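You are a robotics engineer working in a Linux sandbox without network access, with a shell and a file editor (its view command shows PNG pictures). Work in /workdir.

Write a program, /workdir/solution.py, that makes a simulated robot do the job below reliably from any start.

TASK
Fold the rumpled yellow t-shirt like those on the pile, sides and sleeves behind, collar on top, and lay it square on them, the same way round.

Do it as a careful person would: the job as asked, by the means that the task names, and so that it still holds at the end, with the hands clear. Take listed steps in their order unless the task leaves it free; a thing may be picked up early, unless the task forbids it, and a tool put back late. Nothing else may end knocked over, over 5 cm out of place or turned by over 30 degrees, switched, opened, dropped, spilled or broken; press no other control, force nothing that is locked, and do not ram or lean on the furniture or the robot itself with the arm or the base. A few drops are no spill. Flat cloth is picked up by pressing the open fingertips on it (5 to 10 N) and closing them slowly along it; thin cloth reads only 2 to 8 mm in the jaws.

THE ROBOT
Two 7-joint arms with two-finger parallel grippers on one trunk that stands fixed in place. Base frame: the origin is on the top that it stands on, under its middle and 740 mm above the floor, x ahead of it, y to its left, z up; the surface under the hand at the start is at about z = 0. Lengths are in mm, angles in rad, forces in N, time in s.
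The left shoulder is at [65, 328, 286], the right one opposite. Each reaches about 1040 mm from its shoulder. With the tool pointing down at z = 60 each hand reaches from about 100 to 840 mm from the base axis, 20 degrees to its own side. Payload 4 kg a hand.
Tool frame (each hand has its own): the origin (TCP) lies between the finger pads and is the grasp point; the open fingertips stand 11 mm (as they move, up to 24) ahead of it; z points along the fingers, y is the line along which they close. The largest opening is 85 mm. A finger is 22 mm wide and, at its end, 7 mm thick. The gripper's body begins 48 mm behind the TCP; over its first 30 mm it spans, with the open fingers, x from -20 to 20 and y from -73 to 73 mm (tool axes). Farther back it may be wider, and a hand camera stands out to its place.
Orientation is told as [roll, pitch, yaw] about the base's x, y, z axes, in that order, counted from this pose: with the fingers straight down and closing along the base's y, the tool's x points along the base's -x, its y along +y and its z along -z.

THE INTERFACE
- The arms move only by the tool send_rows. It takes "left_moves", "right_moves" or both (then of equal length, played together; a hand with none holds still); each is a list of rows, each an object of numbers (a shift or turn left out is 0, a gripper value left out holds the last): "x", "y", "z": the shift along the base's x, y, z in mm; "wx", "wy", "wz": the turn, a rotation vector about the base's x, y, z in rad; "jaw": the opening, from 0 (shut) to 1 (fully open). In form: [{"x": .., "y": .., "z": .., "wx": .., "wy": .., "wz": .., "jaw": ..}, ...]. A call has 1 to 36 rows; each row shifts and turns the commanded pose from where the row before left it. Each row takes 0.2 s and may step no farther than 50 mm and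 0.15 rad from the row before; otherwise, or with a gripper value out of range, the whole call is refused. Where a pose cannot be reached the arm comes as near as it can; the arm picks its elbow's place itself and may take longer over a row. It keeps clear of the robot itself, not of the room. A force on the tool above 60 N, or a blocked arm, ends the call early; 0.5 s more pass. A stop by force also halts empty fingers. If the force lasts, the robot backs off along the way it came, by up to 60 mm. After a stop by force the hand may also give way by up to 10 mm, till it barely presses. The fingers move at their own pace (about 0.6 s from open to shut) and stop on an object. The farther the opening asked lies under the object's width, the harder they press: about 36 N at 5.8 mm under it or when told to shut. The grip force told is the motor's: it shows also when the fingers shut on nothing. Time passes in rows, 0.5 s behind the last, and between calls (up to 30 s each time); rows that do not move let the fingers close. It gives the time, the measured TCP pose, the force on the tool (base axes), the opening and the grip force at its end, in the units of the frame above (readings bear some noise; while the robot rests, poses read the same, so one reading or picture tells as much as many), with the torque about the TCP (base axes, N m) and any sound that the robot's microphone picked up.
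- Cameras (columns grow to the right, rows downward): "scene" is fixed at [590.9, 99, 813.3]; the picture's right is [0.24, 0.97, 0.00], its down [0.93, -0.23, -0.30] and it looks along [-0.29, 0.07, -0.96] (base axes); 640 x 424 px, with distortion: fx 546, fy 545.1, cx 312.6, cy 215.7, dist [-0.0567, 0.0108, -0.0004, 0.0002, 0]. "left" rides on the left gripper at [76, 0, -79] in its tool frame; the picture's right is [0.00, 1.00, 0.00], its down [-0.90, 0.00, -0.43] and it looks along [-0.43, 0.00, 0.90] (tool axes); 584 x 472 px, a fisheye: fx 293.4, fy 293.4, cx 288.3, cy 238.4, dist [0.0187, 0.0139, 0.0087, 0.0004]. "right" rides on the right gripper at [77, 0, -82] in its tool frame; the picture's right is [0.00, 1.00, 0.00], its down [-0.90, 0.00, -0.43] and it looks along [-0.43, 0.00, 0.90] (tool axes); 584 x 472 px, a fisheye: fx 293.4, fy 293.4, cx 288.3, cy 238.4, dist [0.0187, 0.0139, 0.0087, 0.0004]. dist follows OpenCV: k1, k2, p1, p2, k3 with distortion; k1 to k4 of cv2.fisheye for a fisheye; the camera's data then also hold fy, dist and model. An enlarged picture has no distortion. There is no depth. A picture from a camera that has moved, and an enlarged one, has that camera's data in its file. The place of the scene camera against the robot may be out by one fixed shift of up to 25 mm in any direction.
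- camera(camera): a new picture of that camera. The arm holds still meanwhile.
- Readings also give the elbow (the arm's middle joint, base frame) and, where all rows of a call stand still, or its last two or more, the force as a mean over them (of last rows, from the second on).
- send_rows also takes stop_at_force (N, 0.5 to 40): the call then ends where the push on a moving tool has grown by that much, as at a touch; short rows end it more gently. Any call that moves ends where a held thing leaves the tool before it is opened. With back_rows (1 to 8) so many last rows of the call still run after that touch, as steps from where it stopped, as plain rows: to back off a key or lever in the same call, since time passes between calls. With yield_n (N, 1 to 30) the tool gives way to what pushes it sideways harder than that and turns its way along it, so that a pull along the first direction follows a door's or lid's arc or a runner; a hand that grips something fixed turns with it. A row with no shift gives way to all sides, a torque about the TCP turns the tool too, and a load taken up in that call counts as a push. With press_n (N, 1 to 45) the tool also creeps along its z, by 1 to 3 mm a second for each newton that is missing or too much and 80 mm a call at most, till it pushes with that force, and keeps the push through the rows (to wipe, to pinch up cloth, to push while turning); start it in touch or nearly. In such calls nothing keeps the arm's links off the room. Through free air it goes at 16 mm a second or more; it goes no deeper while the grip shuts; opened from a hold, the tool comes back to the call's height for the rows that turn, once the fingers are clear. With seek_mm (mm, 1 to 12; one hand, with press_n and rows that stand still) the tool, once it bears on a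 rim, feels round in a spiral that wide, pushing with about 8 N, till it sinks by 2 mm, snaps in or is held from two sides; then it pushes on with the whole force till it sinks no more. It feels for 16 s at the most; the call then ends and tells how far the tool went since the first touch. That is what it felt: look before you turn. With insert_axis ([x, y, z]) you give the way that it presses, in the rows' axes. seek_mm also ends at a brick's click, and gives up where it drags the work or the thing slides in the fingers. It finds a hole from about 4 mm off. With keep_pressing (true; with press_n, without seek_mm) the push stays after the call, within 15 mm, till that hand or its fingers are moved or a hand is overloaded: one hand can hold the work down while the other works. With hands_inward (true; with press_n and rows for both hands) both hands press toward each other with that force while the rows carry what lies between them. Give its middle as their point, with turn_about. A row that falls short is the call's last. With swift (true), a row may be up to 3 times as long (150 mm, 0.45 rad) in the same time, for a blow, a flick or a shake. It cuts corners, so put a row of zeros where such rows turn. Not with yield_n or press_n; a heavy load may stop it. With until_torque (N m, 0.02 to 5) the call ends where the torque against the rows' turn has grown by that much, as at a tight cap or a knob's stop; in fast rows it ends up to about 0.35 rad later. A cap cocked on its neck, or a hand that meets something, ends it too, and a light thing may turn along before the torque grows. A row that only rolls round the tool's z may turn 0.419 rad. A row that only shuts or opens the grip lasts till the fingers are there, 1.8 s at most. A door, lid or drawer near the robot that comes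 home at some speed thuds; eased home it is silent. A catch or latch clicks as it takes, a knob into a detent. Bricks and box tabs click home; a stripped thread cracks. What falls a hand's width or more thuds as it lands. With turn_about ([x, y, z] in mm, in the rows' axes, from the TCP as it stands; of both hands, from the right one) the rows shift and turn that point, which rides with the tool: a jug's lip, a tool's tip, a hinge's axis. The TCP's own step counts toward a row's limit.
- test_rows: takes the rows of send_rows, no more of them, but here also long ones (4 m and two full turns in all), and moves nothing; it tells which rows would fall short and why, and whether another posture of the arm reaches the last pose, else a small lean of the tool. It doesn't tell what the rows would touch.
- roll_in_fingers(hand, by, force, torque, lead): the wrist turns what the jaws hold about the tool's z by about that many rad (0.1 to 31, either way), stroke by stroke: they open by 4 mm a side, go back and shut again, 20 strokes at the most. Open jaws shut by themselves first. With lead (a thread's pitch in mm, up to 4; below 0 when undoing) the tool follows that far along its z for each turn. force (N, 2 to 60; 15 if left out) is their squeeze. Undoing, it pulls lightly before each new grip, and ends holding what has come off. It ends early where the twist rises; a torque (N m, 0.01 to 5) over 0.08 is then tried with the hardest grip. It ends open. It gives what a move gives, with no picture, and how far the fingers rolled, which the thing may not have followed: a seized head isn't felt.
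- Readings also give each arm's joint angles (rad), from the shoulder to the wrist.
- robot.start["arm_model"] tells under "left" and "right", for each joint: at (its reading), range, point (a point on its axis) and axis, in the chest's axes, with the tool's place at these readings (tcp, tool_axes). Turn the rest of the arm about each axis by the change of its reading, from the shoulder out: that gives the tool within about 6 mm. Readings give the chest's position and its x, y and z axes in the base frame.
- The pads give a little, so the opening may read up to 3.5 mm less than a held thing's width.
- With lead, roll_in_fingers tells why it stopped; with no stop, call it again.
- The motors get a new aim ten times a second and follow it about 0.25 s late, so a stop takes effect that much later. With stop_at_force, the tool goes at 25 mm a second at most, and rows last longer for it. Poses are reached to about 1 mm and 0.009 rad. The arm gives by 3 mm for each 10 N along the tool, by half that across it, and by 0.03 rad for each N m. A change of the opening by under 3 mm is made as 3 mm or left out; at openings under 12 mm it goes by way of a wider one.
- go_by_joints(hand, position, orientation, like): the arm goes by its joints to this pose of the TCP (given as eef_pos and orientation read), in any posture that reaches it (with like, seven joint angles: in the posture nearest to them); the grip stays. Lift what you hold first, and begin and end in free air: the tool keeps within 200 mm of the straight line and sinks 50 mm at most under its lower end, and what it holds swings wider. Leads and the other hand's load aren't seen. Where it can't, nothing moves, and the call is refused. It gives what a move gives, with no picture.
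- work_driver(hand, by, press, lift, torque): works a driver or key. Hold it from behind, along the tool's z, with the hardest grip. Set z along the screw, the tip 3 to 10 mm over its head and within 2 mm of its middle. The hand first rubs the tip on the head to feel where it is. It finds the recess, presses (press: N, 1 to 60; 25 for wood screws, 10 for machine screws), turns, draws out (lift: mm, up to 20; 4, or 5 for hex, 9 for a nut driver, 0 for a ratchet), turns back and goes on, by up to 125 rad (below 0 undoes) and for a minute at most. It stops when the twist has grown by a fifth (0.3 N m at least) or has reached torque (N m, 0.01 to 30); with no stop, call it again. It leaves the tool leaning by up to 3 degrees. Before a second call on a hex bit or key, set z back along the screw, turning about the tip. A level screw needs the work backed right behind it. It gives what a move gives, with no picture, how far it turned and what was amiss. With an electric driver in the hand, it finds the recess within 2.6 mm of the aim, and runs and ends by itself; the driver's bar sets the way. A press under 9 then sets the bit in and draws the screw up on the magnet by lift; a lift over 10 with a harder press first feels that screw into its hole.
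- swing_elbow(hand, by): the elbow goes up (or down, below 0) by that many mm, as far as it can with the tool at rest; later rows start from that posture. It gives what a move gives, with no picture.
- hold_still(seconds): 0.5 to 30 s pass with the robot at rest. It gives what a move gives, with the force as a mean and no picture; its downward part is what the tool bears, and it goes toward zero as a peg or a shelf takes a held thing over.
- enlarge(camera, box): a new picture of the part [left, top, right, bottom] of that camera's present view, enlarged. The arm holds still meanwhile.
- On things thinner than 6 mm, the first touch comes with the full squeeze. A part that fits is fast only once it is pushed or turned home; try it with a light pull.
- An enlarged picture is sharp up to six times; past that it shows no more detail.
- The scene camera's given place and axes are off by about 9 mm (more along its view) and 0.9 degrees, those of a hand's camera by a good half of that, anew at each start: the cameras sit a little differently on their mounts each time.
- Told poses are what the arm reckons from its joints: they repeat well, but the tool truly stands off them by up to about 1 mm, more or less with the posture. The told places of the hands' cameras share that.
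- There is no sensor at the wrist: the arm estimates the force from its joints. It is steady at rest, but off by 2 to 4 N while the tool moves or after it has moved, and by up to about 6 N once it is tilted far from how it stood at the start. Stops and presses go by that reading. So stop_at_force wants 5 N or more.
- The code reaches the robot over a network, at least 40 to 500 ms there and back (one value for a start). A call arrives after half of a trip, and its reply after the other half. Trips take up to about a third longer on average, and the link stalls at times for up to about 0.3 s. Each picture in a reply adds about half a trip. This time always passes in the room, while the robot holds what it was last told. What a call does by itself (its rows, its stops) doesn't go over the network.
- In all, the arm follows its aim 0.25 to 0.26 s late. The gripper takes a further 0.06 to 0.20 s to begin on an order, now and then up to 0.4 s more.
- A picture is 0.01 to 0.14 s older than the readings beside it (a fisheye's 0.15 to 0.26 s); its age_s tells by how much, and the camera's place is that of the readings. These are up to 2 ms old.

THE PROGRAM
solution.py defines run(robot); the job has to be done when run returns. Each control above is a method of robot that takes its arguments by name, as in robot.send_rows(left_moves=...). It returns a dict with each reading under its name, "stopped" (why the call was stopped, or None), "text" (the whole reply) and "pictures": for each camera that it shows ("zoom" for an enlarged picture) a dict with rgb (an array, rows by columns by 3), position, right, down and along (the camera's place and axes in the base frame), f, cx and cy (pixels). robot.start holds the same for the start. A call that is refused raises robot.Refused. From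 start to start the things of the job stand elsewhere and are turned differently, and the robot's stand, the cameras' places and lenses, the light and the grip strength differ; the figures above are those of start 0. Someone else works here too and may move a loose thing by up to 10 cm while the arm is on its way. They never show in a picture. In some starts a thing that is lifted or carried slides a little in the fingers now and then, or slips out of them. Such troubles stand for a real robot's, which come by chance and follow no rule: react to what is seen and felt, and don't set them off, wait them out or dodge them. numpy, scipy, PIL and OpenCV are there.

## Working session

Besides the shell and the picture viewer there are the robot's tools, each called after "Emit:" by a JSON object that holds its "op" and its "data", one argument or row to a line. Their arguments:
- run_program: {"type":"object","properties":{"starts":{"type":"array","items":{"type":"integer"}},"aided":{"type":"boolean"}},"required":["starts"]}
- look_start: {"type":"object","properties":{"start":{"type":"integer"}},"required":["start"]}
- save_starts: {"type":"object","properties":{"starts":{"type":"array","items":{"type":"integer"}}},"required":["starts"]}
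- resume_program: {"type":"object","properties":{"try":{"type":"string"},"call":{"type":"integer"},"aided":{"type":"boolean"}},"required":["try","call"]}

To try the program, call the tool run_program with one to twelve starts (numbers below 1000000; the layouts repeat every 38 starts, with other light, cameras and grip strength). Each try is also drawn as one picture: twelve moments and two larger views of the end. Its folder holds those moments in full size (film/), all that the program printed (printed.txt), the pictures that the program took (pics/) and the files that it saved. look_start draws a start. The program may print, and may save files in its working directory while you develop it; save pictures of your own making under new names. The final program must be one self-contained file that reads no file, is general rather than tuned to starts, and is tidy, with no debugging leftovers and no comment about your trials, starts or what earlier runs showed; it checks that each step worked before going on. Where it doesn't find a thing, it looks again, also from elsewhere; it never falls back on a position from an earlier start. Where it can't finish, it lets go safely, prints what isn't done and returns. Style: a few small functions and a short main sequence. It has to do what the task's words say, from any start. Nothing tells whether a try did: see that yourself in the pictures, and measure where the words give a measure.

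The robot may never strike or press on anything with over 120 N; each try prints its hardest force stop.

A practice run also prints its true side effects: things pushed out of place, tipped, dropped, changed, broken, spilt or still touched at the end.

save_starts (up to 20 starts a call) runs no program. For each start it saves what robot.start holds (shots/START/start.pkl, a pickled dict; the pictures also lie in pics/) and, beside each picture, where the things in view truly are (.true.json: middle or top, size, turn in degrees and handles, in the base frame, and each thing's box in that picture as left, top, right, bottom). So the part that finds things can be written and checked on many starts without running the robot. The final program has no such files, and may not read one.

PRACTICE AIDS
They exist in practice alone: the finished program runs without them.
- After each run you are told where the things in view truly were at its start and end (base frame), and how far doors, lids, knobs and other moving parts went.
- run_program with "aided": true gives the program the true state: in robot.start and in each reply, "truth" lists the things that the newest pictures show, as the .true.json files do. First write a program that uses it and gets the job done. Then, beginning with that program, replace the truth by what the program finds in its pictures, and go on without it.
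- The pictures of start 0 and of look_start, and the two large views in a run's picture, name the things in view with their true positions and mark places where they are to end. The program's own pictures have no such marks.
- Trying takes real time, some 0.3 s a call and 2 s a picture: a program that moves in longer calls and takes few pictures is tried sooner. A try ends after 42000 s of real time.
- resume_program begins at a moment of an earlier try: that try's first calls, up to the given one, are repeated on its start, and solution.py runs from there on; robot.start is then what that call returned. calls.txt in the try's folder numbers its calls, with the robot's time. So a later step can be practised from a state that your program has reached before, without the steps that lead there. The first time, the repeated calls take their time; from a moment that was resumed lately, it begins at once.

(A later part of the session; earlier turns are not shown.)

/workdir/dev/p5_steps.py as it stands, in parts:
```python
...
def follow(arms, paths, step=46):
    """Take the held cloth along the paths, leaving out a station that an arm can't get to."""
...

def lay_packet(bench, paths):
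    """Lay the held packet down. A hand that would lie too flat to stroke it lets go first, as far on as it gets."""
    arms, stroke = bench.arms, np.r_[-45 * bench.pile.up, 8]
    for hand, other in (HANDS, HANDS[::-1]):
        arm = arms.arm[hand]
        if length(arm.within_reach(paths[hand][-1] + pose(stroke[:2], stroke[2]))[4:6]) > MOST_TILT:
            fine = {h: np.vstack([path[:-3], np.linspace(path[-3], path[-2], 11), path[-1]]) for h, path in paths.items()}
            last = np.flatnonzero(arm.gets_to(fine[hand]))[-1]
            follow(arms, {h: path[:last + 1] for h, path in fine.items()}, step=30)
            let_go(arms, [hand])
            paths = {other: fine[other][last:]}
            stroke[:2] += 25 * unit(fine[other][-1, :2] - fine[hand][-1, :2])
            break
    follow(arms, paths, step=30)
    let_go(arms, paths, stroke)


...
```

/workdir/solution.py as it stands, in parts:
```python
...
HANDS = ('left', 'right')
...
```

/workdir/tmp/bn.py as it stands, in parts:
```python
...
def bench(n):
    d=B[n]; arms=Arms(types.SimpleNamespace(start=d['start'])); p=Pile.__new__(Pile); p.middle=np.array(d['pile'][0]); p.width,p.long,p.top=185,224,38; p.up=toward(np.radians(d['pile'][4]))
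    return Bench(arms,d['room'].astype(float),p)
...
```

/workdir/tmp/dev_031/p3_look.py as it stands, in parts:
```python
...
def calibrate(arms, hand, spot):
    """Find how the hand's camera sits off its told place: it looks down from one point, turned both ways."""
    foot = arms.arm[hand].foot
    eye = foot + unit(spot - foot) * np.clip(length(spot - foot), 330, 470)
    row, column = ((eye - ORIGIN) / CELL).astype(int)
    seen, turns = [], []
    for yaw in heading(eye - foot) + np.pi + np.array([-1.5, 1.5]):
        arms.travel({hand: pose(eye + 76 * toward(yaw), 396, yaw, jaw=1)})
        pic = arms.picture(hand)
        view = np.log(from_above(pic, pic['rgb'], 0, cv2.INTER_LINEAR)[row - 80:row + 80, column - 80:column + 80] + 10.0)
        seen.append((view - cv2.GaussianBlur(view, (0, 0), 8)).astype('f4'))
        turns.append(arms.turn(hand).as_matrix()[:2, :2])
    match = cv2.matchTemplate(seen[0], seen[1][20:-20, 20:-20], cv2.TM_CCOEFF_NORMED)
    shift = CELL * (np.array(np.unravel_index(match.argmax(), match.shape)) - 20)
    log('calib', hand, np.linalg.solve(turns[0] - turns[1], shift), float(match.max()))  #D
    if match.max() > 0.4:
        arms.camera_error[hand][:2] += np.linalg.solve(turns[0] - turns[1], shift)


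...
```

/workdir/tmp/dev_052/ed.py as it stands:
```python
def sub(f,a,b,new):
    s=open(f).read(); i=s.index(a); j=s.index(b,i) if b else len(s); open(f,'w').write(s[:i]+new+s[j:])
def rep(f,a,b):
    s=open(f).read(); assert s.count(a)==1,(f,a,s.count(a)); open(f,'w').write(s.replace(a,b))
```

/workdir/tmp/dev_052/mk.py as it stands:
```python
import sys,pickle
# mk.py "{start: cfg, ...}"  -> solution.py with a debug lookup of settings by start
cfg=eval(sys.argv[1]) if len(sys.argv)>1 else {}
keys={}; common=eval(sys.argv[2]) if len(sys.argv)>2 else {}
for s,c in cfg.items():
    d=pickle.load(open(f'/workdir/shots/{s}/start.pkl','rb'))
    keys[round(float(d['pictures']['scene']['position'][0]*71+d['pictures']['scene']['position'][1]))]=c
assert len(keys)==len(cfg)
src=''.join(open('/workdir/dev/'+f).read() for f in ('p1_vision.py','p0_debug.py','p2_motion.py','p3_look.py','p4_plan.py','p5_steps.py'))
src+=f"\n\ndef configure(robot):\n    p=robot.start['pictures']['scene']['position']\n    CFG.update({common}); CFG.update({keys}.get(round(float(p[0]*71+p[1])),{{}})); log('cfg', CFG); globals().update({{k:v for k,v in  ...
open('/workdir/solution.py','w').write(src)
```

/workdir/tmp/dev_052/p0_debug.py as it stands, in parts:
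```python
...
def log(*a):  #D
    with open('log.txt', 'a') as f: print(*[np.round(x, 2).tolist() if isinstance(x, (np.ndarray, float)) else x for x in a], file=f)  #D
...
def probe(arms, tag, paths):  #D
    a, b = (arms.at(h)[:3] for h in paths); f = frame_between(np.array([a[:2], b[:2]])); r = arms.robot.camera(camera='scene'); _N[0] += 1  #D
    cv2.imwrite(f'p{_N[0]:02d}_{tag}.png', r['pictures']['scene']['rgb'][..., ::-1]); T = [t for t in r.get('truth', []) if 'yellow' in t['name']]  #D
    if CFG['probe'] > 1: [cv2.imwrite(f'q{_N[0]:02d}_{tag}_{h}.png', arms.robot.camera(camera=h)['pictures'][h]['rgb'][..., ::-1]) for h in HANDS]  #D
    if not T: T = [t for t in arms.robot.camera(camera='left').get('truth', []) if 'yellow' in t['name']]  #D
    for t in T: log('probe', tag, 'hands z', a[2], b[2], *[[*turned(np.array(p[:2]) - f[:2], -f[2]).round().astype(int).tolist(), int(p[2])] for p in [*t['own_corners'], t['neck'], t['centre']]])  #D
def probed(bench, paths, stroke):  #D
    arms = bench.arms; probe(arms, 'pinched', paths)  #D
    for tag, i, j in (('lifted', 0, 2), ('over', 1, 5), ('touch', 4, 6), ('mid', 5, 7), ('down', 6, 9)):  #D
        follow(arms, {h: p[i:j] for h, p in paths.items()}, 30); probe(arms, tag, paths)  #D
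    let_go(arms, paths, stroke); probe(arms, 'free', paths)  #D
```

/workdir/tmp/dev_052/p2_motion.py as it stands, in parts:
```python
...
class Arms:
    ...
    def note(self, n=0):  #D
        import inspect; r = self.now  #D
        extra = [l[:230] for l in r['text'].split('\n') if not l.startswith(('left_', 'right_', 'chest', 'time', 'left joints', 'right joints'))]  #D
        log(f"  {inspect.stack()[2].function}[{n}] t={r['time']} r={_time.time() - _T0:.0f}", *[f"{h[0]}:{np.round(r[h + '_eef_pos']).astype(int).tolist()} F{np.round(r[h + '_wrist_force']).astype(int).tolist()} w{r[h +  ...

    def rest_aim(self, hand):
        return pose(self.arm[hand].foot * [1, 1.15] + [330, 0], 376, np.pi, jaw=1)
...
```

View /workdir/tmp/v1.png

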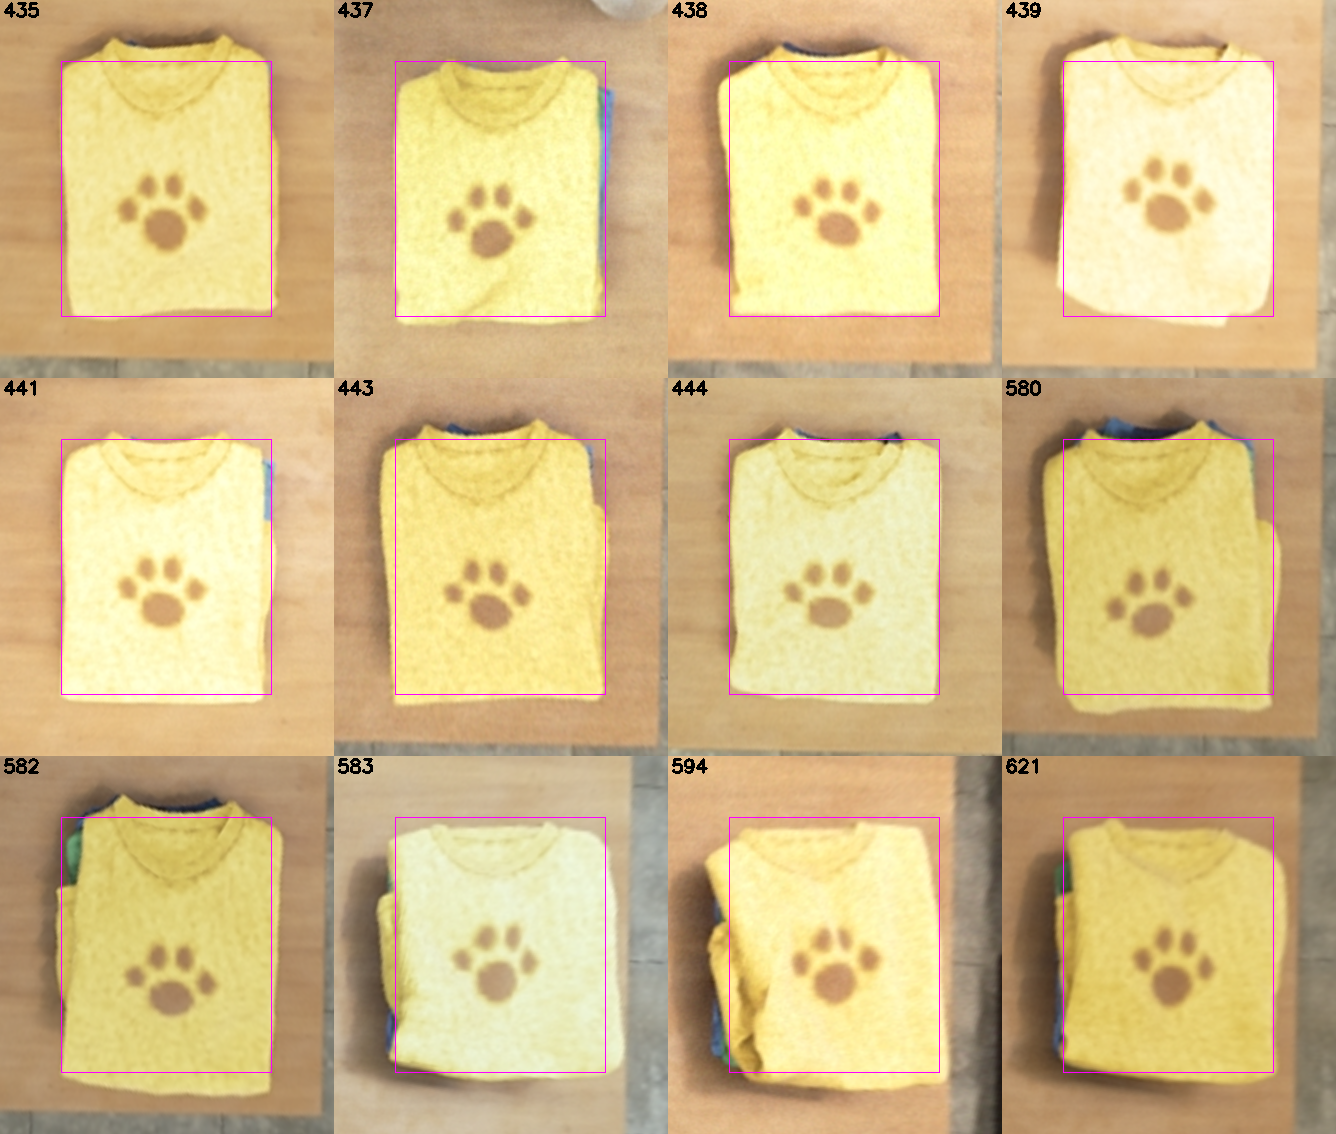

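View /workdir/tmp/v.png

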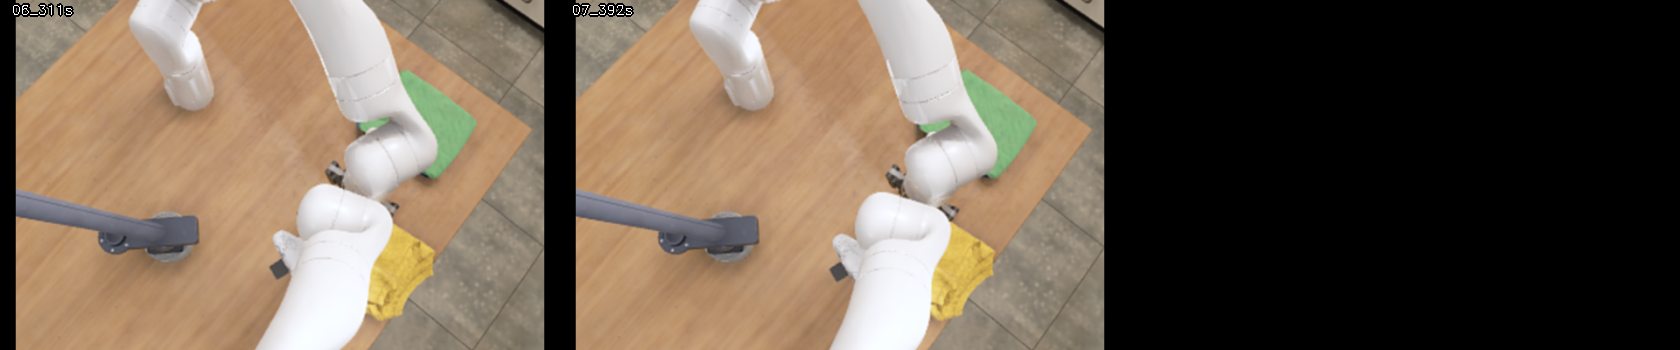

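```bash
cd /workdir/runs/052_start438; ls pics/*.png | sed 's/pics.//' | tr '\n' ' '; sed -n 60,95p calls.txt | tr '\n' ';'; echo; sed -n 175,400p calls.txt | sed 's/ s send_rows//; s/ s camera/c/; s/ s go_by_joints/j/' | tr '\n' ';'; cat ../../tmp/rg.py; cat ../../dev/p3_look.py
```

```text
000_left.png 000_right.png 000_scene.png 006_left.png 007_right.png 010_left.png 011_right.png 014_left.png 017_left.png 019_right.png 022_right.png 025_left.png 026_right.png 028_left.png 029_right.png 036_left.png 037_right.png 043_left.png 044_right.png 047_left.png 048_right.png 054_left.png 056_right.png 080_left.png 081_right.png 083_left.png 084_right.png 103_left.png 104_right.png 117_left.png 118_right.png 131_left.png 132_right.png 145_left.png 146_right.png 148_left.png 149_right.png 161_left.png 162_right.png 164_left.png 165_right.png 177_left.png 178_right.png 180_left.png 181_right.png 197_left.png 198_right.png 200_left.png 201_right.png 217_left.png 218_right.png 220_left.png 221_right.png 236_left.png 237_right.png 255_left.png 256_right.png 258_left.png 259_right.png 261_left.png 262_right.png 278_left.png 279_right.png 299_left.png 300_right.png 302_left.png 303_right.png 316_left.png 317_right.png 337_left.png 338_right.png 340_left.png 341_right.png 354_left.png 355_right.png 366_left.png 367_right.png 379_left.png 380_right.png 392_left.png 393_right.png 395_left.png 396_right.png 408_left.png 409_right.png 60 150.3 s send_rows;61 150.4 s camera;62 150.7 s camera;63 154.2 s send_rows;64 154.4 s camera;65 154.7 s camera;66 159.0 s send_rows;67 160.4 s go_by_joints;68 161.7 s go_by_joints;69 165.4 s send_rows;70 166.7 s send_rows;71 175.0 s send_rows;72 183.5 s send_rows;73 184.3 s send_rows;74 185.8 s send_rows;75 186.9 s send_rows;76 191.6 s send_rows;77 193.4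 s go_by_joints;78 195.3 s go_by_joints;79 198.0 s send_rows;80 198.2 s camera;81 198.4 s camera;82 205.4 s send_rows;83 206.7 s send_rows;84 210.5 s send_rows;85 213.1 s send_rows;86 214.6 s send_rows;87 215.9 s send_rows;88 221.5 s send_rows;89 226.5 s go_by_joints;90 229.9 s go_by_joints;91 232.6 s send_rows;92 232.7 s camera;93 233.0 s camera;94 237.5 s send_rows;95 238.8 s send_rows;
175 469.3;176 477.1;177 478.0j;178 481.4j;179 484.2;180 484.4c;181 484.6c;182 487.7;183 487.9c;184 488.2c;185 494.5;186 495.8;187 499.7;188 501.1;189 503.0;190 506.9;191 509.9;192 512.3;193 513.2;194 521.6;195 524.2;196 525.2;197 528.3;198 528.5c;199 528.8c;200 533.6;201 534.8;202 538.7;203 540.0;204 542.1;205 544.6;206 546.6;207 547.4;208 556.6;209 558.1;210 559.2;211 562.3;212 563.5j;213 567.4j;214 569.7;215 569.9c;216 570.1c;217 572.6;218 572.8c;219 573.1c;220 576.2;221 576.4c;222 576.7c;223 584.4;224 585.6;225 589.5;226 590.8;227 591.7;228 596.0;229 596.9;230 602.4;231 603.3;232 614.6;233 616.5;234 618.5;235 619.6;236 626.5;237 626.6c;238 626.9c;239 630.9;240 632.2;241 636.2;242 637.5;243 638.3;244 641.4;245 642.2;246 647.8;247 648.6;248 659.7;249 661.5;250 664.1;251 665.2;252 670.8;253 673.2j;254 677.3j;255 680.0;256 680.2c;257 680.5c;258 683.9;259 684.1c;260 684.4c;261 690.4;262 692.4;263 701.5;264 710.3;265 711.1;266 713.4;267 714.7;268 719.3;269 721.3j;270 723.9j;271 727.3;272 727.5c;273 727.8c;274 732.2;275 733.5;276 737.4;277 738.6;278 739.6;279 742.6;280 744.2;281 749.9;282 750.8;283 760.4;284 763.3;285 766.0;286 767.8;287 772.7;288 778.9j;289 780.5j;290 783.2;291 783.3c;292 783.6c;293 787.3;294 787.5c;295 787.8c;296 794.4;297 795.7;298 799.8;299 808.0;300 808.9;301 810.6;302 811.7;303 816.3;304 818.3j;305 819.7j;306 822.4;307 822.6c;308 822.9c;309 827.5;310 829.0;311 832.8;312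 834.8;313 836.2;314 837.3;315 840.8;316 845.6j;317 846.8j;318 849.4;319 849.6c;320 849.9c;321 854.4;322 856.4;323 860.9;324 863.6;325 870.2;326 871.4;327 875.1;328 878.1j;329 881.6j;330 883.9;331 884.1c;332 884.4c;333 892.3;334 893.6;335 897.5;336 900.8;337 903.1;338 904.5;339 912.3;340 914.7j;341 917.7j;342 920.4;343 920.6c;344 920.9c;345 925.1;346 925.3c;347 925.6c;348 934.4;349 935.7;350 940.2;351 947.9;352 949.8;353 951.8;354 960.5;355 965.1j;356 966.8j;357 969.8;358 970.0c;359 970.3c;360 973.6;# regression of the shirt's patch: old code against new, with optional extra gain
import sys,glob,json,re,types,pickle,numpy as np,cv2,time
def mod(d):
    m=types.ModuleType('m'); exec(''.join(open(d+'/'+f).read() for f in ('p1_vision.py','p0_debug.py','p2_motion.py','p3_look.py')),m.__dict__); m.log=lambda *a:None; return m
OLD,NEW=mod('/workdir/tmp/dev_034'),mod('/workdir/dev')
def load(run):
    out=[]
    for f in sorted(glob.glob(f'/workdir/runs/{run}/pics/*.json')):
        if f.endswith(('left.json','right.json')) and '/000_' not in f:
            p={k:np.array(v) if isinstance(v,list) else v for k,v in json.load(open(f)).items()}
            p['file']=f; p['hand']=f.split('_')[-1][:-5]; out.append(p)
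    return out
ST=pickle.load(open('/workdir/shots/0/start.pkl','rb')); ARM={h:NEW.Arm(ST,h) for h in NEW.HANDS}; POSTS=np.array([[0,0],ARM['left'].foot,ARM['right'].foot])
def aim(p):
    z=.9*p['along']-.43*p['down']; x=-.43*p['along']-.9*p['down']; t=p['position']-76*x+103*z
    return NEW.pose(t[:2],t[2],0,NEW.unit(z[:2])*np.arccos(min(1,-z[2])))
def full(M,p,other=None,gain=1,E=None):
    p=dict(p); p['rgb']=np.clip(cv2.imread(p['file'][:-4]+'png')[...,::-1]*float(gain),0,255).astype('u1'); p['labels']=M.label(p); links=[[[0,0,0],[0,0,600]]]
    for h,arm in ARM.items():
        a=aim(p) if h==p['hand'] else aim(other) if other else NEW.pose(arm.foot*[1,1.15]+[330,0],376)
        j=[[*arm.foot,0],arm.shoulder,*arm.elbow_and_wrist(a)]; links+=zip(j,j[1:]+[a[:3]]*(h!=p['hand']))
    pts=np.vstack([np.linspace(a,b,12) for a,b in links])
    for u,v,far in zip(*M.project(p,pts),M.length(pts-p['position'])):
        if u!=-99: cv2.circle(p['labels'],(int(u),int(v)),int(p['f']*62/far),0,-1)
    return M.corrected(p,E[p['hand']]) if E else p
def two(M,P,i,gain=(1,1),E=None): return [full(M,P[i],P[i+1],gain[0],E),full(M,P[i+1],P[i],gain[1],E)]
def setup(run):
    P=load(run); k=next(i for i in range(len(P)) if P[i]['hand']==P[i+1]['hand']=='left')
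    e=np.array(eval(re.findall(r'^calib \d+ (\[.*?\])',open(f'/workdir/runs/{run}/log.txt').read(),re.M)[0])); return P,k,dict(zip(NEW.HANDS,e.reshape(2,6)))
no=lambda p:int(p['file'].split('/')[-1][:3])
def pairs(P,k): return [i for i in range(k,len(P)-1) if P[i]['hand']=='left' and P[i+1]['hand']=='right' and no(P[i+1])-no(P[i])==1]
def spot_of(P,i): return np.mean([aim(p)[:2]+450*NEW.pointing(aim(p))[:2] for p in P[i:i+2]],0)
def tile(p,masks,text,z=4):
    im=NEW.from_above(p,p['rgb'],z,1)[...,::-1].copy()
    for m,c in zip(masks,[(255,0,0),(0,0,255)]): cv2.drawContours(im,cv2.findContours(m.astype('u1'),0,1)[0],-1,c,1)
    c=np.argwhere(masks[0]|masks[-1]).mean(0).astype(int) if (masks[0]|masks[-1]).any() else [330,400]
    im=np.pad(im,((150,150),(150,150),(0,0)))[c[0]:c[0]+300,c[1]:c[1]+300][::-1,::-1].copy(); cv2.putText(im,text,(2,12),0,.42,(0,0,0),1); return im
def sheet(ims,n,f='v.png'):
    ims=ims+[ims[0]*0]*(-len(ims)%n); cv2.imwrite(f,np.vstack([np.hstack(ims[i:i+n]) for i in range(0,len(ims),n)]))
def gap(a,b):
    from scipy import ndimage as nd
    return 2*max(nd.distance_transform_edt(~a)[b].max(initial=0),nd.distance_transform_edt(~b)[a].max(initial=0))
if __name__=='__main__':
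    target=eval(sys.argv[1]); ims=[]
    for run in sys.argv[2:]:
        P,k,E=setup(run); ref=two(OLD,P,k+4); gain=[max(1,t/np.median(p['rgb'][...,0][p['labels']==OLD.WOOD])) if t else 1 for p,t in zip(ref,target)]
        ro=OLD.table_room([p for i in range(k+4,k+12,2) for p in two(OLD,P,i,E=E)],POSTS); rn=NEW.table_room([p for i in range(k+4,k+12,2) for p in two(NEW,P,i,gain,E)],POSTS); out=[]
        for i in pairs(P,k+12)[:12]:
            a=OLD.patch(two(OLD,P,i,E=E),OLD.YELLOW,4)
            if a.sum()<1000 or NEW.length(NEW.GRID[a].mean(0)-spot_of(P,i))>210: continue
            pics=two(NEW,P,i,gain,E); b=NEW.shirt_patch(pics,4,rn>0); out.append(round(gap(a,b)))
            if out[-1]>10: ims.append(tile(pics[0],[a,b],f'{run} {i} {out[-1]}'))
        print(run,np.round(gain,2),'table',round(gap(ro>0,rn>0)),out,flush=True)
    if ims: sheet(ims[:24],6)


# ---------------------------------------------------------------- looking

LOOK_HEIGHT = 450
SURVEY = np.array([[400.0, 0], [700, 0], [480, 330], [480, -330]])


def look(arms, spot):
    """A picture from each hand, with both pointing at the table beside a spot."""
    spot = np.maximum(spot * max(1, 400 / length(spot)), [250, -330])
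    forward = unit(sum(unit(spot - arm.foot) for arm in arms.arm.values()))
    tilt = np.arange(0, 0.9, 0.02)
    views = {}
    for hand, side in zip(HANDS, (130, -130)):
        target = spot + side * left_of(forward)
        out = unit(target - arms.arm[hand].foot)
        aims = pose(target - LOOK_HEIGHT * np.sin(tilt)[:, None] * out, LOOK_HEIGHT * np.cos(tilt),
                    np.pi + heading(forward), tilt[:, None] * out, 1)
        views[hand] = aims[np.argmin(arms.arm[hand].shortfall(aims))]
    arms.straighten()
    arms.travel(views)
    return [arms.picture(h) for h in HANDS]


def label_maps(pics, heights):
    return np.array([[from_above(pic, pic['labels'], z) for pic in pics] for z in np.atleast_1d(heights)])


def shirt_patch(pics, heights, table):
    """Where some picture shows the shirt at all of the heights, and none shows the table or the pile.
    Glare on the table counts as the shirt where the pictures agree on it."""
    maps = label_maps(pics, heights)
    bright = np.array([[solid(np.isin(view, (GLARE, YELLOW))) for view in views] for views in maps])
    shown = (maps == YELLOW).all(0).any(0) | bright.all((0, 1)) & table
    return blob(shown & ~np.any((maps >= WOOD) & ~bright, (0, 1)))


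def pile_patch(pics, z, table):
    maps = label_maps(pics, z)[0]
    return blob((maps == PILE).any(0) & (maps != WOOD).all(0) & table)


def find(arms, thing, spot, z):
    """Pictures from above the shirt or the pile and its patch; it is sought at the spot, then all over the table."""
    for spot in [spot, *SURVEY]:
        for _ in range(3):
            pics = look(arms, spot)
            mask = (shirt_patch if thing == 'shirt' else pile_patch)(pics, z, arms.table)
            if area(mask) < 4000:
                break
            if length(GRID[mask].mean(0) - spot) < 70:
                return pics, mask
            spot = GRID[mask].mean(0)
    raise Trouble(f'the {thing} is not to be seen')


def look_turned(arms, hand, spot):
    """Two pictures down on to the table near a spot, with the hand turned far to either side."""
    foot = arms.arm[hand].foot
    eye = foot + unit(spot - foot) * np.clip(length(spot - foot), 330, 470)
    for yaw in heading(eye - foot) + np.pi + np.array([-1.5, 1.5]):
        arms.travel({hand: pose(eye + 76 * toward(yaw), 396, yaw, jaw=1)})
        yield arms.picture(hand)


def table_room(pics, posts):
    """A map of how far each point lies inside the table's edge."""
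    maps = label_maps(pics, 0)[0]
    top = np.sum(maps >= WOOD, 0) > np.sum(maps == OTHER, 0)
    top = blob(cv2.morphologyEx(top.astype('u1'), cv2.MORPH_OPEN, np.ones((15, 15), 'u1')))
    cells = np.vstack([np.argwhere(top), (posts - [60, 0] - ORIGIN) / CELL])
    top = cv2.fillConvexPoly(np.zeros(SHAPE, 'u1'), cv2.convexHull(cells[:, ::-1].astype('i4')), 1)
    return CELL * (ndimage.distance_transform_edt(top) - ndimage.distance_transform_edt(1 - top))


class Pile:
    """The top shirt of the pile: its middle, size and height, and the direction in which its collar lies."""

    def __init__(self, arms, spot, z=30):
        pics, mask = find(arms, 'pile', spot, z)

        def share_shown(pic):
            return np.mean(from_above(pic, pic['labels'], z)[mask] == PILE)
        if min(map(share_shown, pics)) < 0.85:
            pics = sorted(pics + look(arms, spot - [0, np.copysign(220, spot[1])]), key=share_shown)[-2:]
        tops = []
        for pic in pics:
            hue = hsv_of(pic)[0]
            usual = np.median(from_above(pic, hue, z)[mask])
            tops.append(((pic['labels'] == PILE) & (abs(hue - usual) < 35)).astype('u1'))
        heights = np.arange(20.0, 110, 4)
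        pairs = [[(from_above(p, t, z) > 0) & arms.table for p, t in zip(pics, tops)] for z in heights]
        best = np.argmax([(a & b).sum() / max((a | b).sum(), 1) for a, b in pairs])
        points = GRID[blob(pairs[best][0] & pairs[best][1])]
        if len(points) * CELL ** 2 < 15000:
            raise Trouble('the pile is not clearly to be seen')
        middle, size, angle = cv2.minAreaRect(points.astype('f4'))
        axis = toward(np.radians(angle) + np.pi / 2 * (size[1] > size[0]))
        self.middle, self.width, self.long = np.array(middle), min(size) + 3 * CELL, max(size) + 4 * CELL
        along = (points - self.middle) @ axis
        self.up = axis * np.sign(np.sum(along < along.min() + 20) - np.sum(along > along.max() - 20))
        self.top = heights[best] + 8
        log('pile', self.middle, self.width, self.long, self.top, np.degrees(heading(self.up)))  #D

    def distance(self, points):
        d = points - self.middle
        return np.maximum(abs(d @ self.up) - self.long / 2, abs(d @ left_of(self.up)) - self.width / 2)


class Shirt:
    """The shirt as last seen, in a frame at the middle of its hem: x toward the collar, y across."""

    def __init__(self, arms):
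        self.arms, self.place = arms, np.zeros(3)
        self.see(SURVEY[0])

    def see(self, spot=None, z=4):
        self.pics, self.mask = find(self.arms, 'shirt', self.middle if spot is None else spot, z)
        self.middle, self.outline = GRID[self.mask].mean(0), outline(self.mask)
        name = __import__('inspect').stack()[1].function.strip('_'); show(name, self.pics[0], self.mask, z=np.mean(z)); truth(name, {'truth': [t for t in self.arms.seen.get('truth', []) if 'yellow' in t['name']]})  #D

    @property
    def rim(self):
        return self.local(self.outline)

    def local(self, points):
        return turned(points - self.place[:2], -self.place[2])

    def point(self, local):
        return self.place[:2] + turned(np.asarray(local, float), self.place[2])

    def edges(self, level):
        """The right and the left edge at that distance from the hem."""
        cut = self.rim[abs(self.rim[:, 0] - level) < 4, 1]
        return np.array([cut.min(), cut.max()]) if len(cut) else np.zeros(2)

    def ends(self, across):
        """How far along the cloth begins and ends at that distance from its middle line."""
        cut = self.rim[abs(self.rim[:, 1] - across) < 8, 0]
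        return np.array([cut.min(), cut.max()]) if len(cut) else np.zeros(2)

    def find_hem(self, width, room, depth=100):
        """Set the frame at the squarest end of about that width on the table; tells how well it fills a rectangle."""
        points, best = GRID[self.mask], 0
        for up in toward(np.radians(np.arange(0, 360, 1.5))):
            along, across = self.outline @ up, self.outline @ left_of(up)
            end = across[along < along.min() + depth]
            origin = up * along.min() + left_of(up) * (end.min() + end.max()) / 2
            fill = np.sum(points @ up < along.min() + depth) * CELL ** 2 / (depth * np.ptp(end))
            if abs(np.ptp(end) / width - 1) < 0.15 and room(origin) > 10 and fill > best:
                best, self.place = fill, np.r_[origin, heading(up)]
        log('hem', best, self.place * [1, 1, 57.3], self.edges(100), self.rim[:, 0].max())  #D
        return best

    def align(self, levels, middles):
        """Set the frame's x on a line through the given middles, and its origin on the hem."""
        slope, offset = np.polyfit(levels, middles, 1)
        self.place = np.r_[self.point([0, offset]), self.place[2] + np.arctan(slope)]
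        middle = self.rim[abs(self.rim[:, 1]) < 60, 0]
        if not len(middle):
            raise Trouble('the shirt no longer lies where it did')
        self.place = ahead(self.place, middle.min())

    def shows_print(self, z=4):
        """Whether the dark print on the chest, which marks the front, is to be seen."""
        chest = np.all(abs(self.local(GRID) - [270, 0]) < [90, 70], -1) & self.arms.table
        pic, labels = max(zip(self.pics, label_maps(self.pics, z)[0]), key=lambda view: np.sum(view[1][chest] == YELLOW))
        inside = ndimage.binary_erosion(ndimage.binary_closing(np.isin(labels, (GLARE, YELLOW)), iterations=12), iterations=2)
        green = from_above(pic, pic['rgb'][..., 1].astype('f4'), z, cv2.INTER_LINEAR)
        dark = chest & inside & np.isin(labels, (OTHER, WOOD)) & (green < 0.8 * np.median(green[self.mask]))
        log('print', float(area(dark)))  #D
        return area(dark) > 500
```

```bash
cd /workdir/tmp; cat > shear.py <<'E'
import sys,re,glob,numpy as np
rows=[]
for run in sys.argv[1:]:
  for d in glob.glob(f'/workdir/runs/{run}_start*'):
    L=open(d+'/log.txt').read(); s=int(d.split('start')[1])
    if '\ncarry' not in L or 'TRUE end' not in L: continue
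    pat=r'TRUE \S+ name=yellow t-shirt centre=(\[.*?\]) corners=(\[\[.*?\]\]) top_z=\S+ own_corners=(\[\[.*?\]\]) lies_open=\S+ neck=(\[.*?\])'
    before=L[:L.index('\ncarry')]; after=L[L.index('TRUE end'):]
    if 'TRUE' not in before[before.rindex('\nhalf'):]: continue
    pk=eval(re.findall(r'^packet (\[.*?\])',before,re.M)[-1]); a=pk[2]/57.3; l0=np.array([-np.sin(a),np.cos(a)])
    c,k,own,n=(np.array(eval(x)) for x in re.findall(pat,before)[-1])
    f0=lambda v:-(v[...,:2]-pk[:2])@l0
    b=(f0(own[:2].mean(0)),f0(n),f0(c))
    p=re.findall(r'^pile (\[.*?\]) \S+ \S+ (\S+) (\S+)',before,re.M)[-1]; a=np.radians(float(p[2])); l1=np.array([-np.sin(a),np.cos(a)])
    c,k,own,n=(np.array(eval(x)) for x in re.findall(pat,after)[0]); f1=lambda v:(v[...,:2]-eval(p[0]))@l1
    e=(f1(own[:2].mean(0)),f1(n),f1(c)); ts=re.findall(r'^track stack (\S+)',L,re.M)[0]; cr=re.findall(r'^carry (.*)',L,re.M)[0]
    rows.append((s%38,f'{run} {s:4d} L{s%38:2d} table hem %4.0f neck %4.0f mid %4.0f | pile hem %4.0f neck %4.0f mid %4.0f | shear %4.0f -> %4.0f'%(*b,*e,b[1]-b[0],e[1]-e[0])+f' | aside {ts} carry {cr}'))
print(*[r[1] for r in sorted(rows)],sep='\n')
E
python3 shear.py 030 031 033 034 037 043 051
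```

```text
Traceback (most recent call last):
  File "/workdir/tmp/shear.py", line 10, in <module>
    pk=eval(re.findall(r'^packet (\[.*?\])',before,re.M)[-1]); a=pk[2]/57.3; l0=np.array([-np.sin(a),np.cos(a)])
                                                                 ~~^^^
IndexError: list index out of range
```

```bash
cd /workdir/tmp; sed -i 's/\[-1\]); a=pk\[2\]/[-1])\n    if len(pk)<3: continue\n    a=pk[2]/' shear.py; python3 shear.py 030 031 033 034 037 043 051
```

```text
037  306 L 2 table hem   30 neck  -19 mid    1 | pile hem   29 neck  -22 mid   -1 | shear  -49 ->  -51 | aside 3.19 carry 3.19 0.02 236.79 191.03
037  231 L 3 table hem    3 neck   -5 mid   -2 | pile hem  -11 neck  -14 mid   -8 | shear   -8 ->   -3 | aside 5.51 carry 5.51 -0.01 232.67 190.0
037  309 L 5 table hem    0 neck   -4 mid    1 | pile hem  -11 neck  -11 mid   -2 | shear   -5 ->    1 | aside 3.75 carry 3.75 -0.02 230.12 181.16
037  312 L 8 table hem    3 neck    1 mid    2 | pile hem   -2 neck  -15 mid   -5 | shear   -1 ->  -13 | aside 3.14 carry 3.14 -0.03 219.29 179.5
043  428 L10 table hem   -9 neck    3 mid   -2 | pile hem    9 neck    8 mid    4 | shear   12 ->   -1 | aside -0.81 carry -0.03 228.74 185.52
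043  430 L12 table hem    2 neck   -2 mid   -0 | pile hem   -2 neck   13 mid    7 | shear   -4 ->   15 | aside -0.72 carry 0.08 220.45 189.43
037   89 L13 table hem   -7 neck   -5 mid   -3 | pile hem   -2 neck   22 mid   -4 | shear    2 ->   24 | aside 13.4 carry 13.4 -0.05 229.29 183.26
037  317 L13 table hem    5 neck   16 mid   -4 | pile hem   15 neck   15 mid  -13 | shear   12 ->   -0 | aside 11.29 carry 11.31 0.2 240.87 193.37
043  431 L13 table hem   -1 neck   -4 mid    1 | pile hem    3 neck   13 mid    8 | shear   -4 ->   11 | aside -0.87 carry -0.02 226.15 178.42
043  469 L13 table hem   -1 neck    0 mid    0 | pile hem   30 neck    5 mid    8 | shear    1 ->  -24 | aside -0.85 carry 0.03 221.22 182.06
043  507 L13 table hem   -1 neck   -2 mid   -0 | pile hem   14 neck   21 mid    8 | shear   -2 ->    8 | aside -0.87 carry 0.01 222.22 181.4
051   13 L13 table hem    0 neck    3 mid   -1 | pile hem    2 neck  -12 mid   -2 | shear    3 ->  -14 | aside -0.88 carry -0.0 225.66 178.75
051   51 L13 table hem   -8 neck   -6 mid   -5 | pile hem   15 neck   37 mid   11 | shear    1 ->   22 | aside -0.87 carry -0.06 229.81 196.45
051   89 L13 table hem   -4 neck    2 mid    2 | pile hem   -7 neck  -15 mid    2 | shear    7 ->   -8 | aside -0.88 carry -0.03 229.37 184.26
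051  127 L13 table hem  -19 neck   -4 mid   -1 | pile hem   -3 neck    2 mid    5 | shear   15 ->    5 | aside -0.87 carry -0.06 224.82 179.3
051  165 L13 table hem   -7 neck   -4 mid   -3 | pile hem   -4 neck  -20 mid   -0 | shear    3 ->  -15 | aside -0.87 carry -0.0 222.69 185.75
051  203 L13 table hem   -1 neck   -1 mid    0 | pile hem    4 neck    1 mid    8 | shear    0 ->   -3 | aside -0.88 carry 0.08 229.2 185.54
051  241 L13 table hem   -2 neck    6 mid   -3 | pile hem    4 neck    6 mid    3 | shear    8 ->    2 | aside -0.88 carry -0.06 229.46 180.93
051  279 L13 table hem   -1 neck    2 mid    2 | pile hem    9 neck  -17 mid    1 | shear    3 ->  -26 | aside -0.87 carry -0.02 229.68 180.61
051  317 L13 table hem   -5 neck   -3 mid   -0 | pile hem    8 neck    0 mid   10 | shear    1 ->   -8 | aside -0.87 carry -0.03 221.22 185.31
051  355 L13 table hem   -6 neck   -0 mid   -1 | pile hem    1 neck   -4 mid    2 | shear    6 ->   -6 | aside -0.87 carry -0.07 224.67 183.04
051  393 L13 table hem   -2 neck    3 mid    3 | pile hem  -11 neck  -23 mid   -3 | shear    4 ->  -12 | aside -0.88 carry 0.04 232.65 194.62
051  545 L13 table hem    6 neck   -7 mid   -0 | pile hem   15 neck   -5 mid    6 | shear  -13 ->  -20 | aside -0.87 carry -0.04 224.7 177.72
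037  320 L16 table hem   -6 neck  -16 mid   -6 | pile hem   -8 neck  -12 mid   -5 | shear  -10 ->   -4 | aside 2.3 carry 2.29 -0.14 238.57 197.04
037   55 L17 table hem   -1 neck   -2 mid    1 | pile hem  -10 neck    9 mid    2 | shear   -1 ->   20 | aside 3.57 carry 3.56 0.01 218.95 186.45
037  325 L21 table hem   -2 neck  -10 mid   -5 | pile hem   -2 neck  -24 mid   -6 | shear   -8 ->  -21 | aside 5.8 carry 5.8 -0.03 220.89 179.01
043  440 L22 table hem   -8 neck   -8 mid   -4 | pile hem   -2 neck    6 mid    4 | shear    1 ->    8 | aside -0.59 carry -0.02 221.16 184.77
037  328 L24 table hem   -3 neck    5 mid   -2 | pile hem    7 neck  -35 mid    1 | shear    7 ->  -42 | aside 2.81 carry 297.69 0.01 229.5 178.41
043  480 L24 table hem   11 neck   -6 mid   -0 | pile hem    3 neck   -4 mid    6 | shear  -17 ->   -7 | aside -1.31 carry -0.03 226.17 179.55
043  518 L24 table hem   -6 neck   14 mid    0 | pile hem   -3 neck    7 mid    8 | shear   19 ->   10 | aside -1.31 carry 0.02 236.87 193.13
043  556 L24 table hem  -12 neck   -1 mid   -0 | pile hem   10 neck   13 mid   10 | shear   12 ->    3 | aside -1.31 carry 0.01 230.4 183.45
037  329 L25 table hem    6 neck   -2 mid    2 | pile hem   -4 neck    1 mid    0 | shear   -8 ->    5 | aside 3.86 carry 3.86 -0.01 233.32 190.99
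043  446 L28 table hem  -12 neck   -8 mid    1 | pile hem   -2 neck    9 mid    7 | shear    4 ->   10 | aside -0.19 carry -0.07 233.77 188.97
043  449 L31 table hem    4 neck   -4 mid   -4 | pile hem    9 neck    1 mid   -0 | shear   -8 ->   -8 | aside -0.39 carry 0.01 221.09 183.48
037  303 L37 table hem  -19 neck   -6 mid   -3 | pile hem  -24 neck  -21 mid   -8 | shear   13 ->    3 | aside 5.12 carry 5.12 0.01 240.79 181.44
```

```bash
cd /workdir/dev; python3 - <<'E'
from ed import *
rep('p5_steps.py',"    lay_packet(bench, paths)\n\n\ndef sticking","    if CFG.get('probe'): paths = probed(bench, paths)  #D\n    lay_packet(bench, paths)\n\n\ndef sticking")
sub('p0_debug.py',"def probed(",None,'''def probed(bench, paths):  #D
    arms = bench.arms; probe(arms, 'pinched', paths)  #D
    for tag, i, j in (('lifted', 0, 2), ('over', 1, 5), ('touch', 4, 6), ('mid', 5, 7)):  #D
        follow(arms, {h: p[i:j] for h, p in paths.items()}, 30); probe(arms, tag, paths)  #D
        if tag == 'over': probe(arms, 'over2', paths); arms.robot.hold_still(seconds=1); probe(arms, 'over3', paths)  #D
    return {h: p[6:] for h, p in paths.items()}  #D
''')
rep('p0_debug.py',"    if CFG['probe'] > 1: [","    if CFG['probe'] > 1 and tag in ('over3', 'mid'): [")
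rep('p2_motion.py',"for h in HANDS], *extra)  #D\n","for h in HANDS], *extra)  #D\n        if r['stopped'] or 'out of reach' in r['text']: log('      joints', *[(r[h + '_joint angles'], r[h + '_elbow'], r[h + '_orientation']) for h in HANDS])  #D\n")
E
python3 mk.py "{}" "dict(ROUNDS=1,probe=2)"; python3 -c "compile(open('/workdir/solution.py').read(),'s','exec')"
```

```text
(no output)
```

Emit:
{"op": "run_program", "data": {
  "starts": [438,96,134,580,48,86,582,50,88,325,279,55],
  "aided": true
}}

```text
start 438: the program ran to its end; ended at 372 s after 155 calls; force stops 0; side effects: none; picture: runs/053_start438/film.png
truly, at the start (base frame, mm): yellow t-shirt middle [300.0, -59.0, 32.0], its own corners (two of the hem, then the upper outer ends) [[234.0, -15.0, 1.0], [297.0, -52.0, 1.0], [280.0, -167.0, 1.0], [302.0, 36.0, 1.0]], the middle of its top edge [354.0, -127.0, 5.0], 21% lying open; folded green t-shirt middle [540.0, 205.0, 31.0], turned 46.0 degrees; folded blue t-shirt middle [538.0, 218.0, 10.0], turned 44.0 degrees
truly, at the end (base frame, mm): yellow t-shirt middle [553.0, 194.0, 56.0], its own corners (two of the hem, then the upper outer ends) [[478.0, 214.0, 48.0], [586.0, 263.0, 55.0], [510.0, 245.0, 43.0], [517.0, 237.0, 57.0]], the middle of its top edge [441.0, 270.0, 42.0], 32% lying open; folded green t-shirt middle [540.0, 205.0, 31.0], turned 46.0 degrees; folded blue t-shirt middle [538.0, 218.0, 10.0], turned 44.0 degrees

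start 96: the program ran to its end; ended at 337 s after 152 calls; force stops 0; side effects: none; picture: runs/053_start96/film.png
truly, at the start (base frame, mm): yellow t-shirt middle [300.0, -59.0, 32.0], its own corners (two of the hem, then the upper outer ends) [[234.0, -15.0, 1.0], [297.0, -52.0, 1.0], [280.0, -167.0, 1.0], [302.0, 36.0, 1.0]], the middle of its top edge [354.0, -127.0, 5.0], 21% lying open; folded green t-shirt middle [540.0, 205.0, 31.0], turned 46.0 degrees; folded blue t-shirt middle [538.0, 218.0, 10.0], turned 44.0 degrees
truly, at the end (base frame, mm): yellow t-shirt middle [552.0, 195.0, 55.0], its own corners (two of the hem, then the upper outer ends) [[468.0, 206.0, 47.0], [541.0, 277.0, 45.0], [551.0, 279.0, 50.0], [511.0, 252.0, 49.0]], the middle of its top edge [455.0, 280.0, 43.0], 30% lying open; folded green t-shirt middle [540.0, 205.0, 31.0], turned 46.0 degrees; folded blue t-shirt middle [538.0, 218.0, 10.0], turned 44.0 degrees

start 134: the program ran to its end; ended at 333 s after 152 calls; force stops 0; side effects: none; picture: runs/053_start134/film.png
truly, at the start (base frame, mm): yellow t-shirt middle [300.0, -59.0, 32.0], its own corners (two of the hem, then the upper outer ends) [[234.0, -15.0, 1.0], [297.0, -52.0, 1.0], [280.0, -167.0, 1.0], [302.0, 36.0, 1.0]], the middle of its top edge [354.0, -127.0, 5.0], 21% lying open; folded green t-shirt middle [540.0, 205.0, 31.0], turned 46.0 degrees; folded blue t-shirt middle [538.0, 218.0, 10.0], turned 44.0 degrees
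truly, at the end (base frame, mm): yellow t-shirt middle [561.0, 190.0, 57.0], its own corners (two of the hem, then the upper outer ends) [[477.0, 198.0, 45.0], [556.0, 271.0, 45.0], [563.0, 283.0, 49.0], [520.0, 227.0, 50.0]], the middle of its top edge [460.0, 271.0, 43.0], 30% lying open; folded green t-shirt middle [540.0, 205.0, 31.0], turned 46.0 degrees; folded blue t-shirt middle [538.0, 218.0, 10.0], turned 44.0 degrees

start 580: the program ran to its end; ended at 313 s after 140 calls; force stops 0; side effects: none; picture: runs/053_start580/film.png
truly, at the start (base frame, mm): yellow t-shirt middle [622.0, 6.0, 32.0], its own corners (two of the hem, then the upper outer ends) [[574.0, 69.0, 1.0], [621.0, 13.0, 1.0], [567.0, -90.0, 1.0], [655.0, 94.0, 1.0]], the middle of its top edge [649.0, -77.0, 5.0], 21% lying open
truly, at the end (base frame, mm): yellow t-shirt middle [835.0, 262.0, 57.0], its own corners (two of the hem, then the upper outer ends) [[747.0, 274.0, 51.0], [823.0, 352.0, 54.0], [875.0, 307.0, 58.0], [798.0, 238.0, 61.0]], the middle of its top edge [743.0, 351.0, 43.0], 29% lying open

start 48: the program ran to its end; ended at 358 s after 140 calls; force stops 0; side effects: none; picture: runs/053_start48/film.png
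truly, at the start (base frame, mm): yellow t-shirt middle [622.0, 6.0, 32.0], its own corners (two of the hem, then the upper outer ends) [[574.0, 69.0, 1.0], [621.0, 13.0, 1.0], [567.0, -90.0, 1.0], [655.0, 94.0, 1.0]], the middle of its top edge [649.0, -77.0, 5.0], 21% lying open; folded green t-shirt middle [823.0, 276.0, 31.0], turned 46.0 degrees
truly, at the end (base frame, mm): yellow t-shirt middle [835.0, 263.0, 54.0], its own corners (two of the hem, then the upper outer ends) [[745.0, 271.0, 52.0], [860.0, 373.0, 45.0], [851.0, 342.0, 50.0], [797.0, 294.0, 61.0]], the middle of its top edge [749.0, 356.0, 43.0], 33% lying open

start 86: the program ran to its end; ended at 353 s after 140 calls; force stops 0; side effects: none; picture: runs/053_start86/film.png
truly, at the start (base frame, mm): yellow t-shirt middle [622.0, 6.0, 32.0], its own corners (two of the hem, then the upper outer ends) [[574.0, 69.0, 1.0], [621.0, 13.0, 1.0], [567.0, -90.0, 1.0], [655.0, 94.0, 1.0]], the middle of its top edge [649.0, -77.0, 5.0], 21% lying open; folded green t-shirt middle [823.0, 276.0, 31.0], turned 46.0 degrees; folded blue t-shirt middle [820.0, 289.0, 10.0], turned 44.0 degrees
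truly, at the end (base frame, mm): yellow t-shirt middle [832.0, 262.0, 55.0], its own corners (two of the hem, then the upper outer ends) [[744.0, 272.0, 56.0], [825.0, 360.0, 53.0], [848.0, 344.0, 62.0], [803.0, 260.0, 51.0]], the middle of its top edge [737.0, 350.0, 43.0], 31% lying open

start 582: the program ran to its end; ended at 299 s after 137 calls; force stops 0; side effects: none; picture: runs/053_start582/film.png
truly, at the start (base frame, mm): yellow t-shirt middle [568.0, -3.0, 32.0], its own corners (two of the hem, then the upper outer ends) [[507.0, 47.0, 1.0], [565.0, 4.0, 1.0], [537.0, -109.0, 1.0], [580.0, 91.0, 1.0]], the middle of its top edge [614.0, -76.0, 5.0], 20% lying open
truly, at the end (base frame, mm): yellow t-shirt middle [831.0, 194.0, 54.0], its own corners (two of the hem, then the upper outer ends) [[737.0, 211.0, 47.0], [837.0, 283.0, 48.0], [854.0, 252.0, 61.0], [801.0, 209.0, 49.0]], the middle of its top edge [742.0, 288.0, 41.0], 32% lying open

start 50: the program ran to its end; ended at 350 s after 140 calls; force stops 0; side effects: none; picture: runs/053_start50/film.png
truly, at the start (base frame, mm): yellow t-shirt middle [568.0, -3.0, 32.0], its own corners (two of the hem, then the upper outer ends) [[507.0, 47.0, 1.0], [565.0, 4.0, 1.0], [537.0, -109.0, 1.0], [580.0, 91.0, 1.0]], the middle of its top edge [614.0, -76.0, 5.0], 20% lying open
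truly, at the end (base frame, mm): yellow t-shirt middle [835.0, 191.0, 56.0], its own corners (two of the hem, then the upper outer ends) [[734.0, 185.0, 51.0], [881.0, 287.0, 50.0], [826.0, 234.0, 52.0], [803.0, 209.0, 54.0]], the middle of its top edge [735.0, 285.0, 40.0], 34% lying open

start 88: the program ran to its end; ended at 305 s after 140 calls; force stops 0; side effects: none; picture: runs/053_start88/film.png
truly, at the start (base frame, mm): yellow t-shirt middle [568.0, -3.0, 32.0], its own corners (two of the hem, then the upper outer ends) [[507.0, 47.0, 1.0], [565.0, 4.0, 1.0], [537.0, -109.0, 1.0], [580.0, 91.0, 1.0]], the middle of its top edge [614.0, -76.0, 5.0], 20% lying open
truly, at the end (base frame, mm): yellow t-shirt middle [826.0, 190.0, 56.0], its own corners (two of the hem, then the upper outer ends) [[754.0, 205.0, 46.0], [837.0, 284.0, 48.0], [819.0, 248.0, 51.0], [786.0, 170.0, 61.0]], the middle of its top edge [726.0, 275.0, 38.0], 31% lying open

start 325: the program ran to its end; ended at 386 s after 153 calls; force stops 0; side effects: none; picture: runs/053_start325/film.png
truly, at the start (base frame, mm): yellow t-shirt middle [405.0, 216.0, 32.0], its own corners (two of the hem, then the upper outer ends) [[357.0, 279.0, 1.0], [405.0, 224.0, 1.0], [351.0, 120.0, 1.0], [438.0, 305.0, 1.0]], the middle of its top edge [434.0, 134.0, 5.0], 20% lying open; folded green t-shirt middle [681.0, 417.0, 31.0], turned 46.0 degrees; folded blue t-shirt middle [679.0, 430.0, 10.0], turned 44.0 degrees
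truly, at the end (base frame, mm): yellow t-shirt middle [693.0, 409.0, 56.0], its own corners (two of the hem, then the upper outer ends) [[611.0, 438.0, 45.0], [686.0, 482.0, 47.0], [669.0, 418.0, 56.0], [663.0, 466.0, 51.0]], the middle of its top edge [610.0, 508.0, 43.0], 31% lying open

start 279: the program ran to its end; ended at 339 s after 145 calls; force stops 0; side effects: none; picture: runs/053_start279/film.png
truly, at the start (base frame, mm): yellow t-shirt middle [541.0, -187.0, 32.0], its own corners (two of the hem, then the upper outer ends) [[511.0, -113.0, 1.0], [542.0, -179.0, 1.0], [463.0, -265.0, 1.0], [596.0, -110.0, 1.0]], the middle of its top edge [546.0, -273.0, 5.0], 21% lying open
truly, at the end (base frame, mm): yellow t-shirt middle [878.0, -205.0, 55.0], its own corners (two of the hem, then the upper outer ends) [[775.0, -150.0, 46.0], [947.0, -130.0, 50.0], [935.0, -188.0, 57.0], [830.0, -158.0, 45.0]], the middle of its top edge [880.0, -76.0, 43.0], 32% lying open

start 55: the program ran to its end; ended at 363 s after 143 calls; force stops 0; side effects: none; picture: runs/053_start55/film.png
truly, at the start (base frame, mm): yellow t-shirt middle [461.0, -48.0, 32.0], its own corners (two of the hem, then the upper outer ends) [[387.0, -20.0, 1.0], [457.0, -42.0, 1.0], [466.0, -158.0, 1.0], [443.0, 45.0, 1.0]], the middle of its top edge [529.0, -103.0, 5.0], 21% lying open; folded green t-shirt middle [487.0, 377.0, 31.0], turned 91.0 degrees; folded blue t-shirt middle [476.0, 384.0, 10.0], turned 89.0 degrees
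truly, at the end (base frame, mm): yellow t-shirt middle [499.0, 379.0, 55.0], its own corners (two of the hem, then the upper outer ends) [[417.0, 331.0, 50.0], [426.0, 422.0, 56.0], [480.0, 433.0, 62.0], [491.0, 345.0, 54.0]], the middle of its top edge [375.0, 381.0, 43.0], 29% lying open; folded green t-shirt middle [487.0, 377.0, 31.0], turned 91.0 degrees; folded blue t-shirt middle [476.0, 384.0, 10.0], turned 89.0 degrees
```

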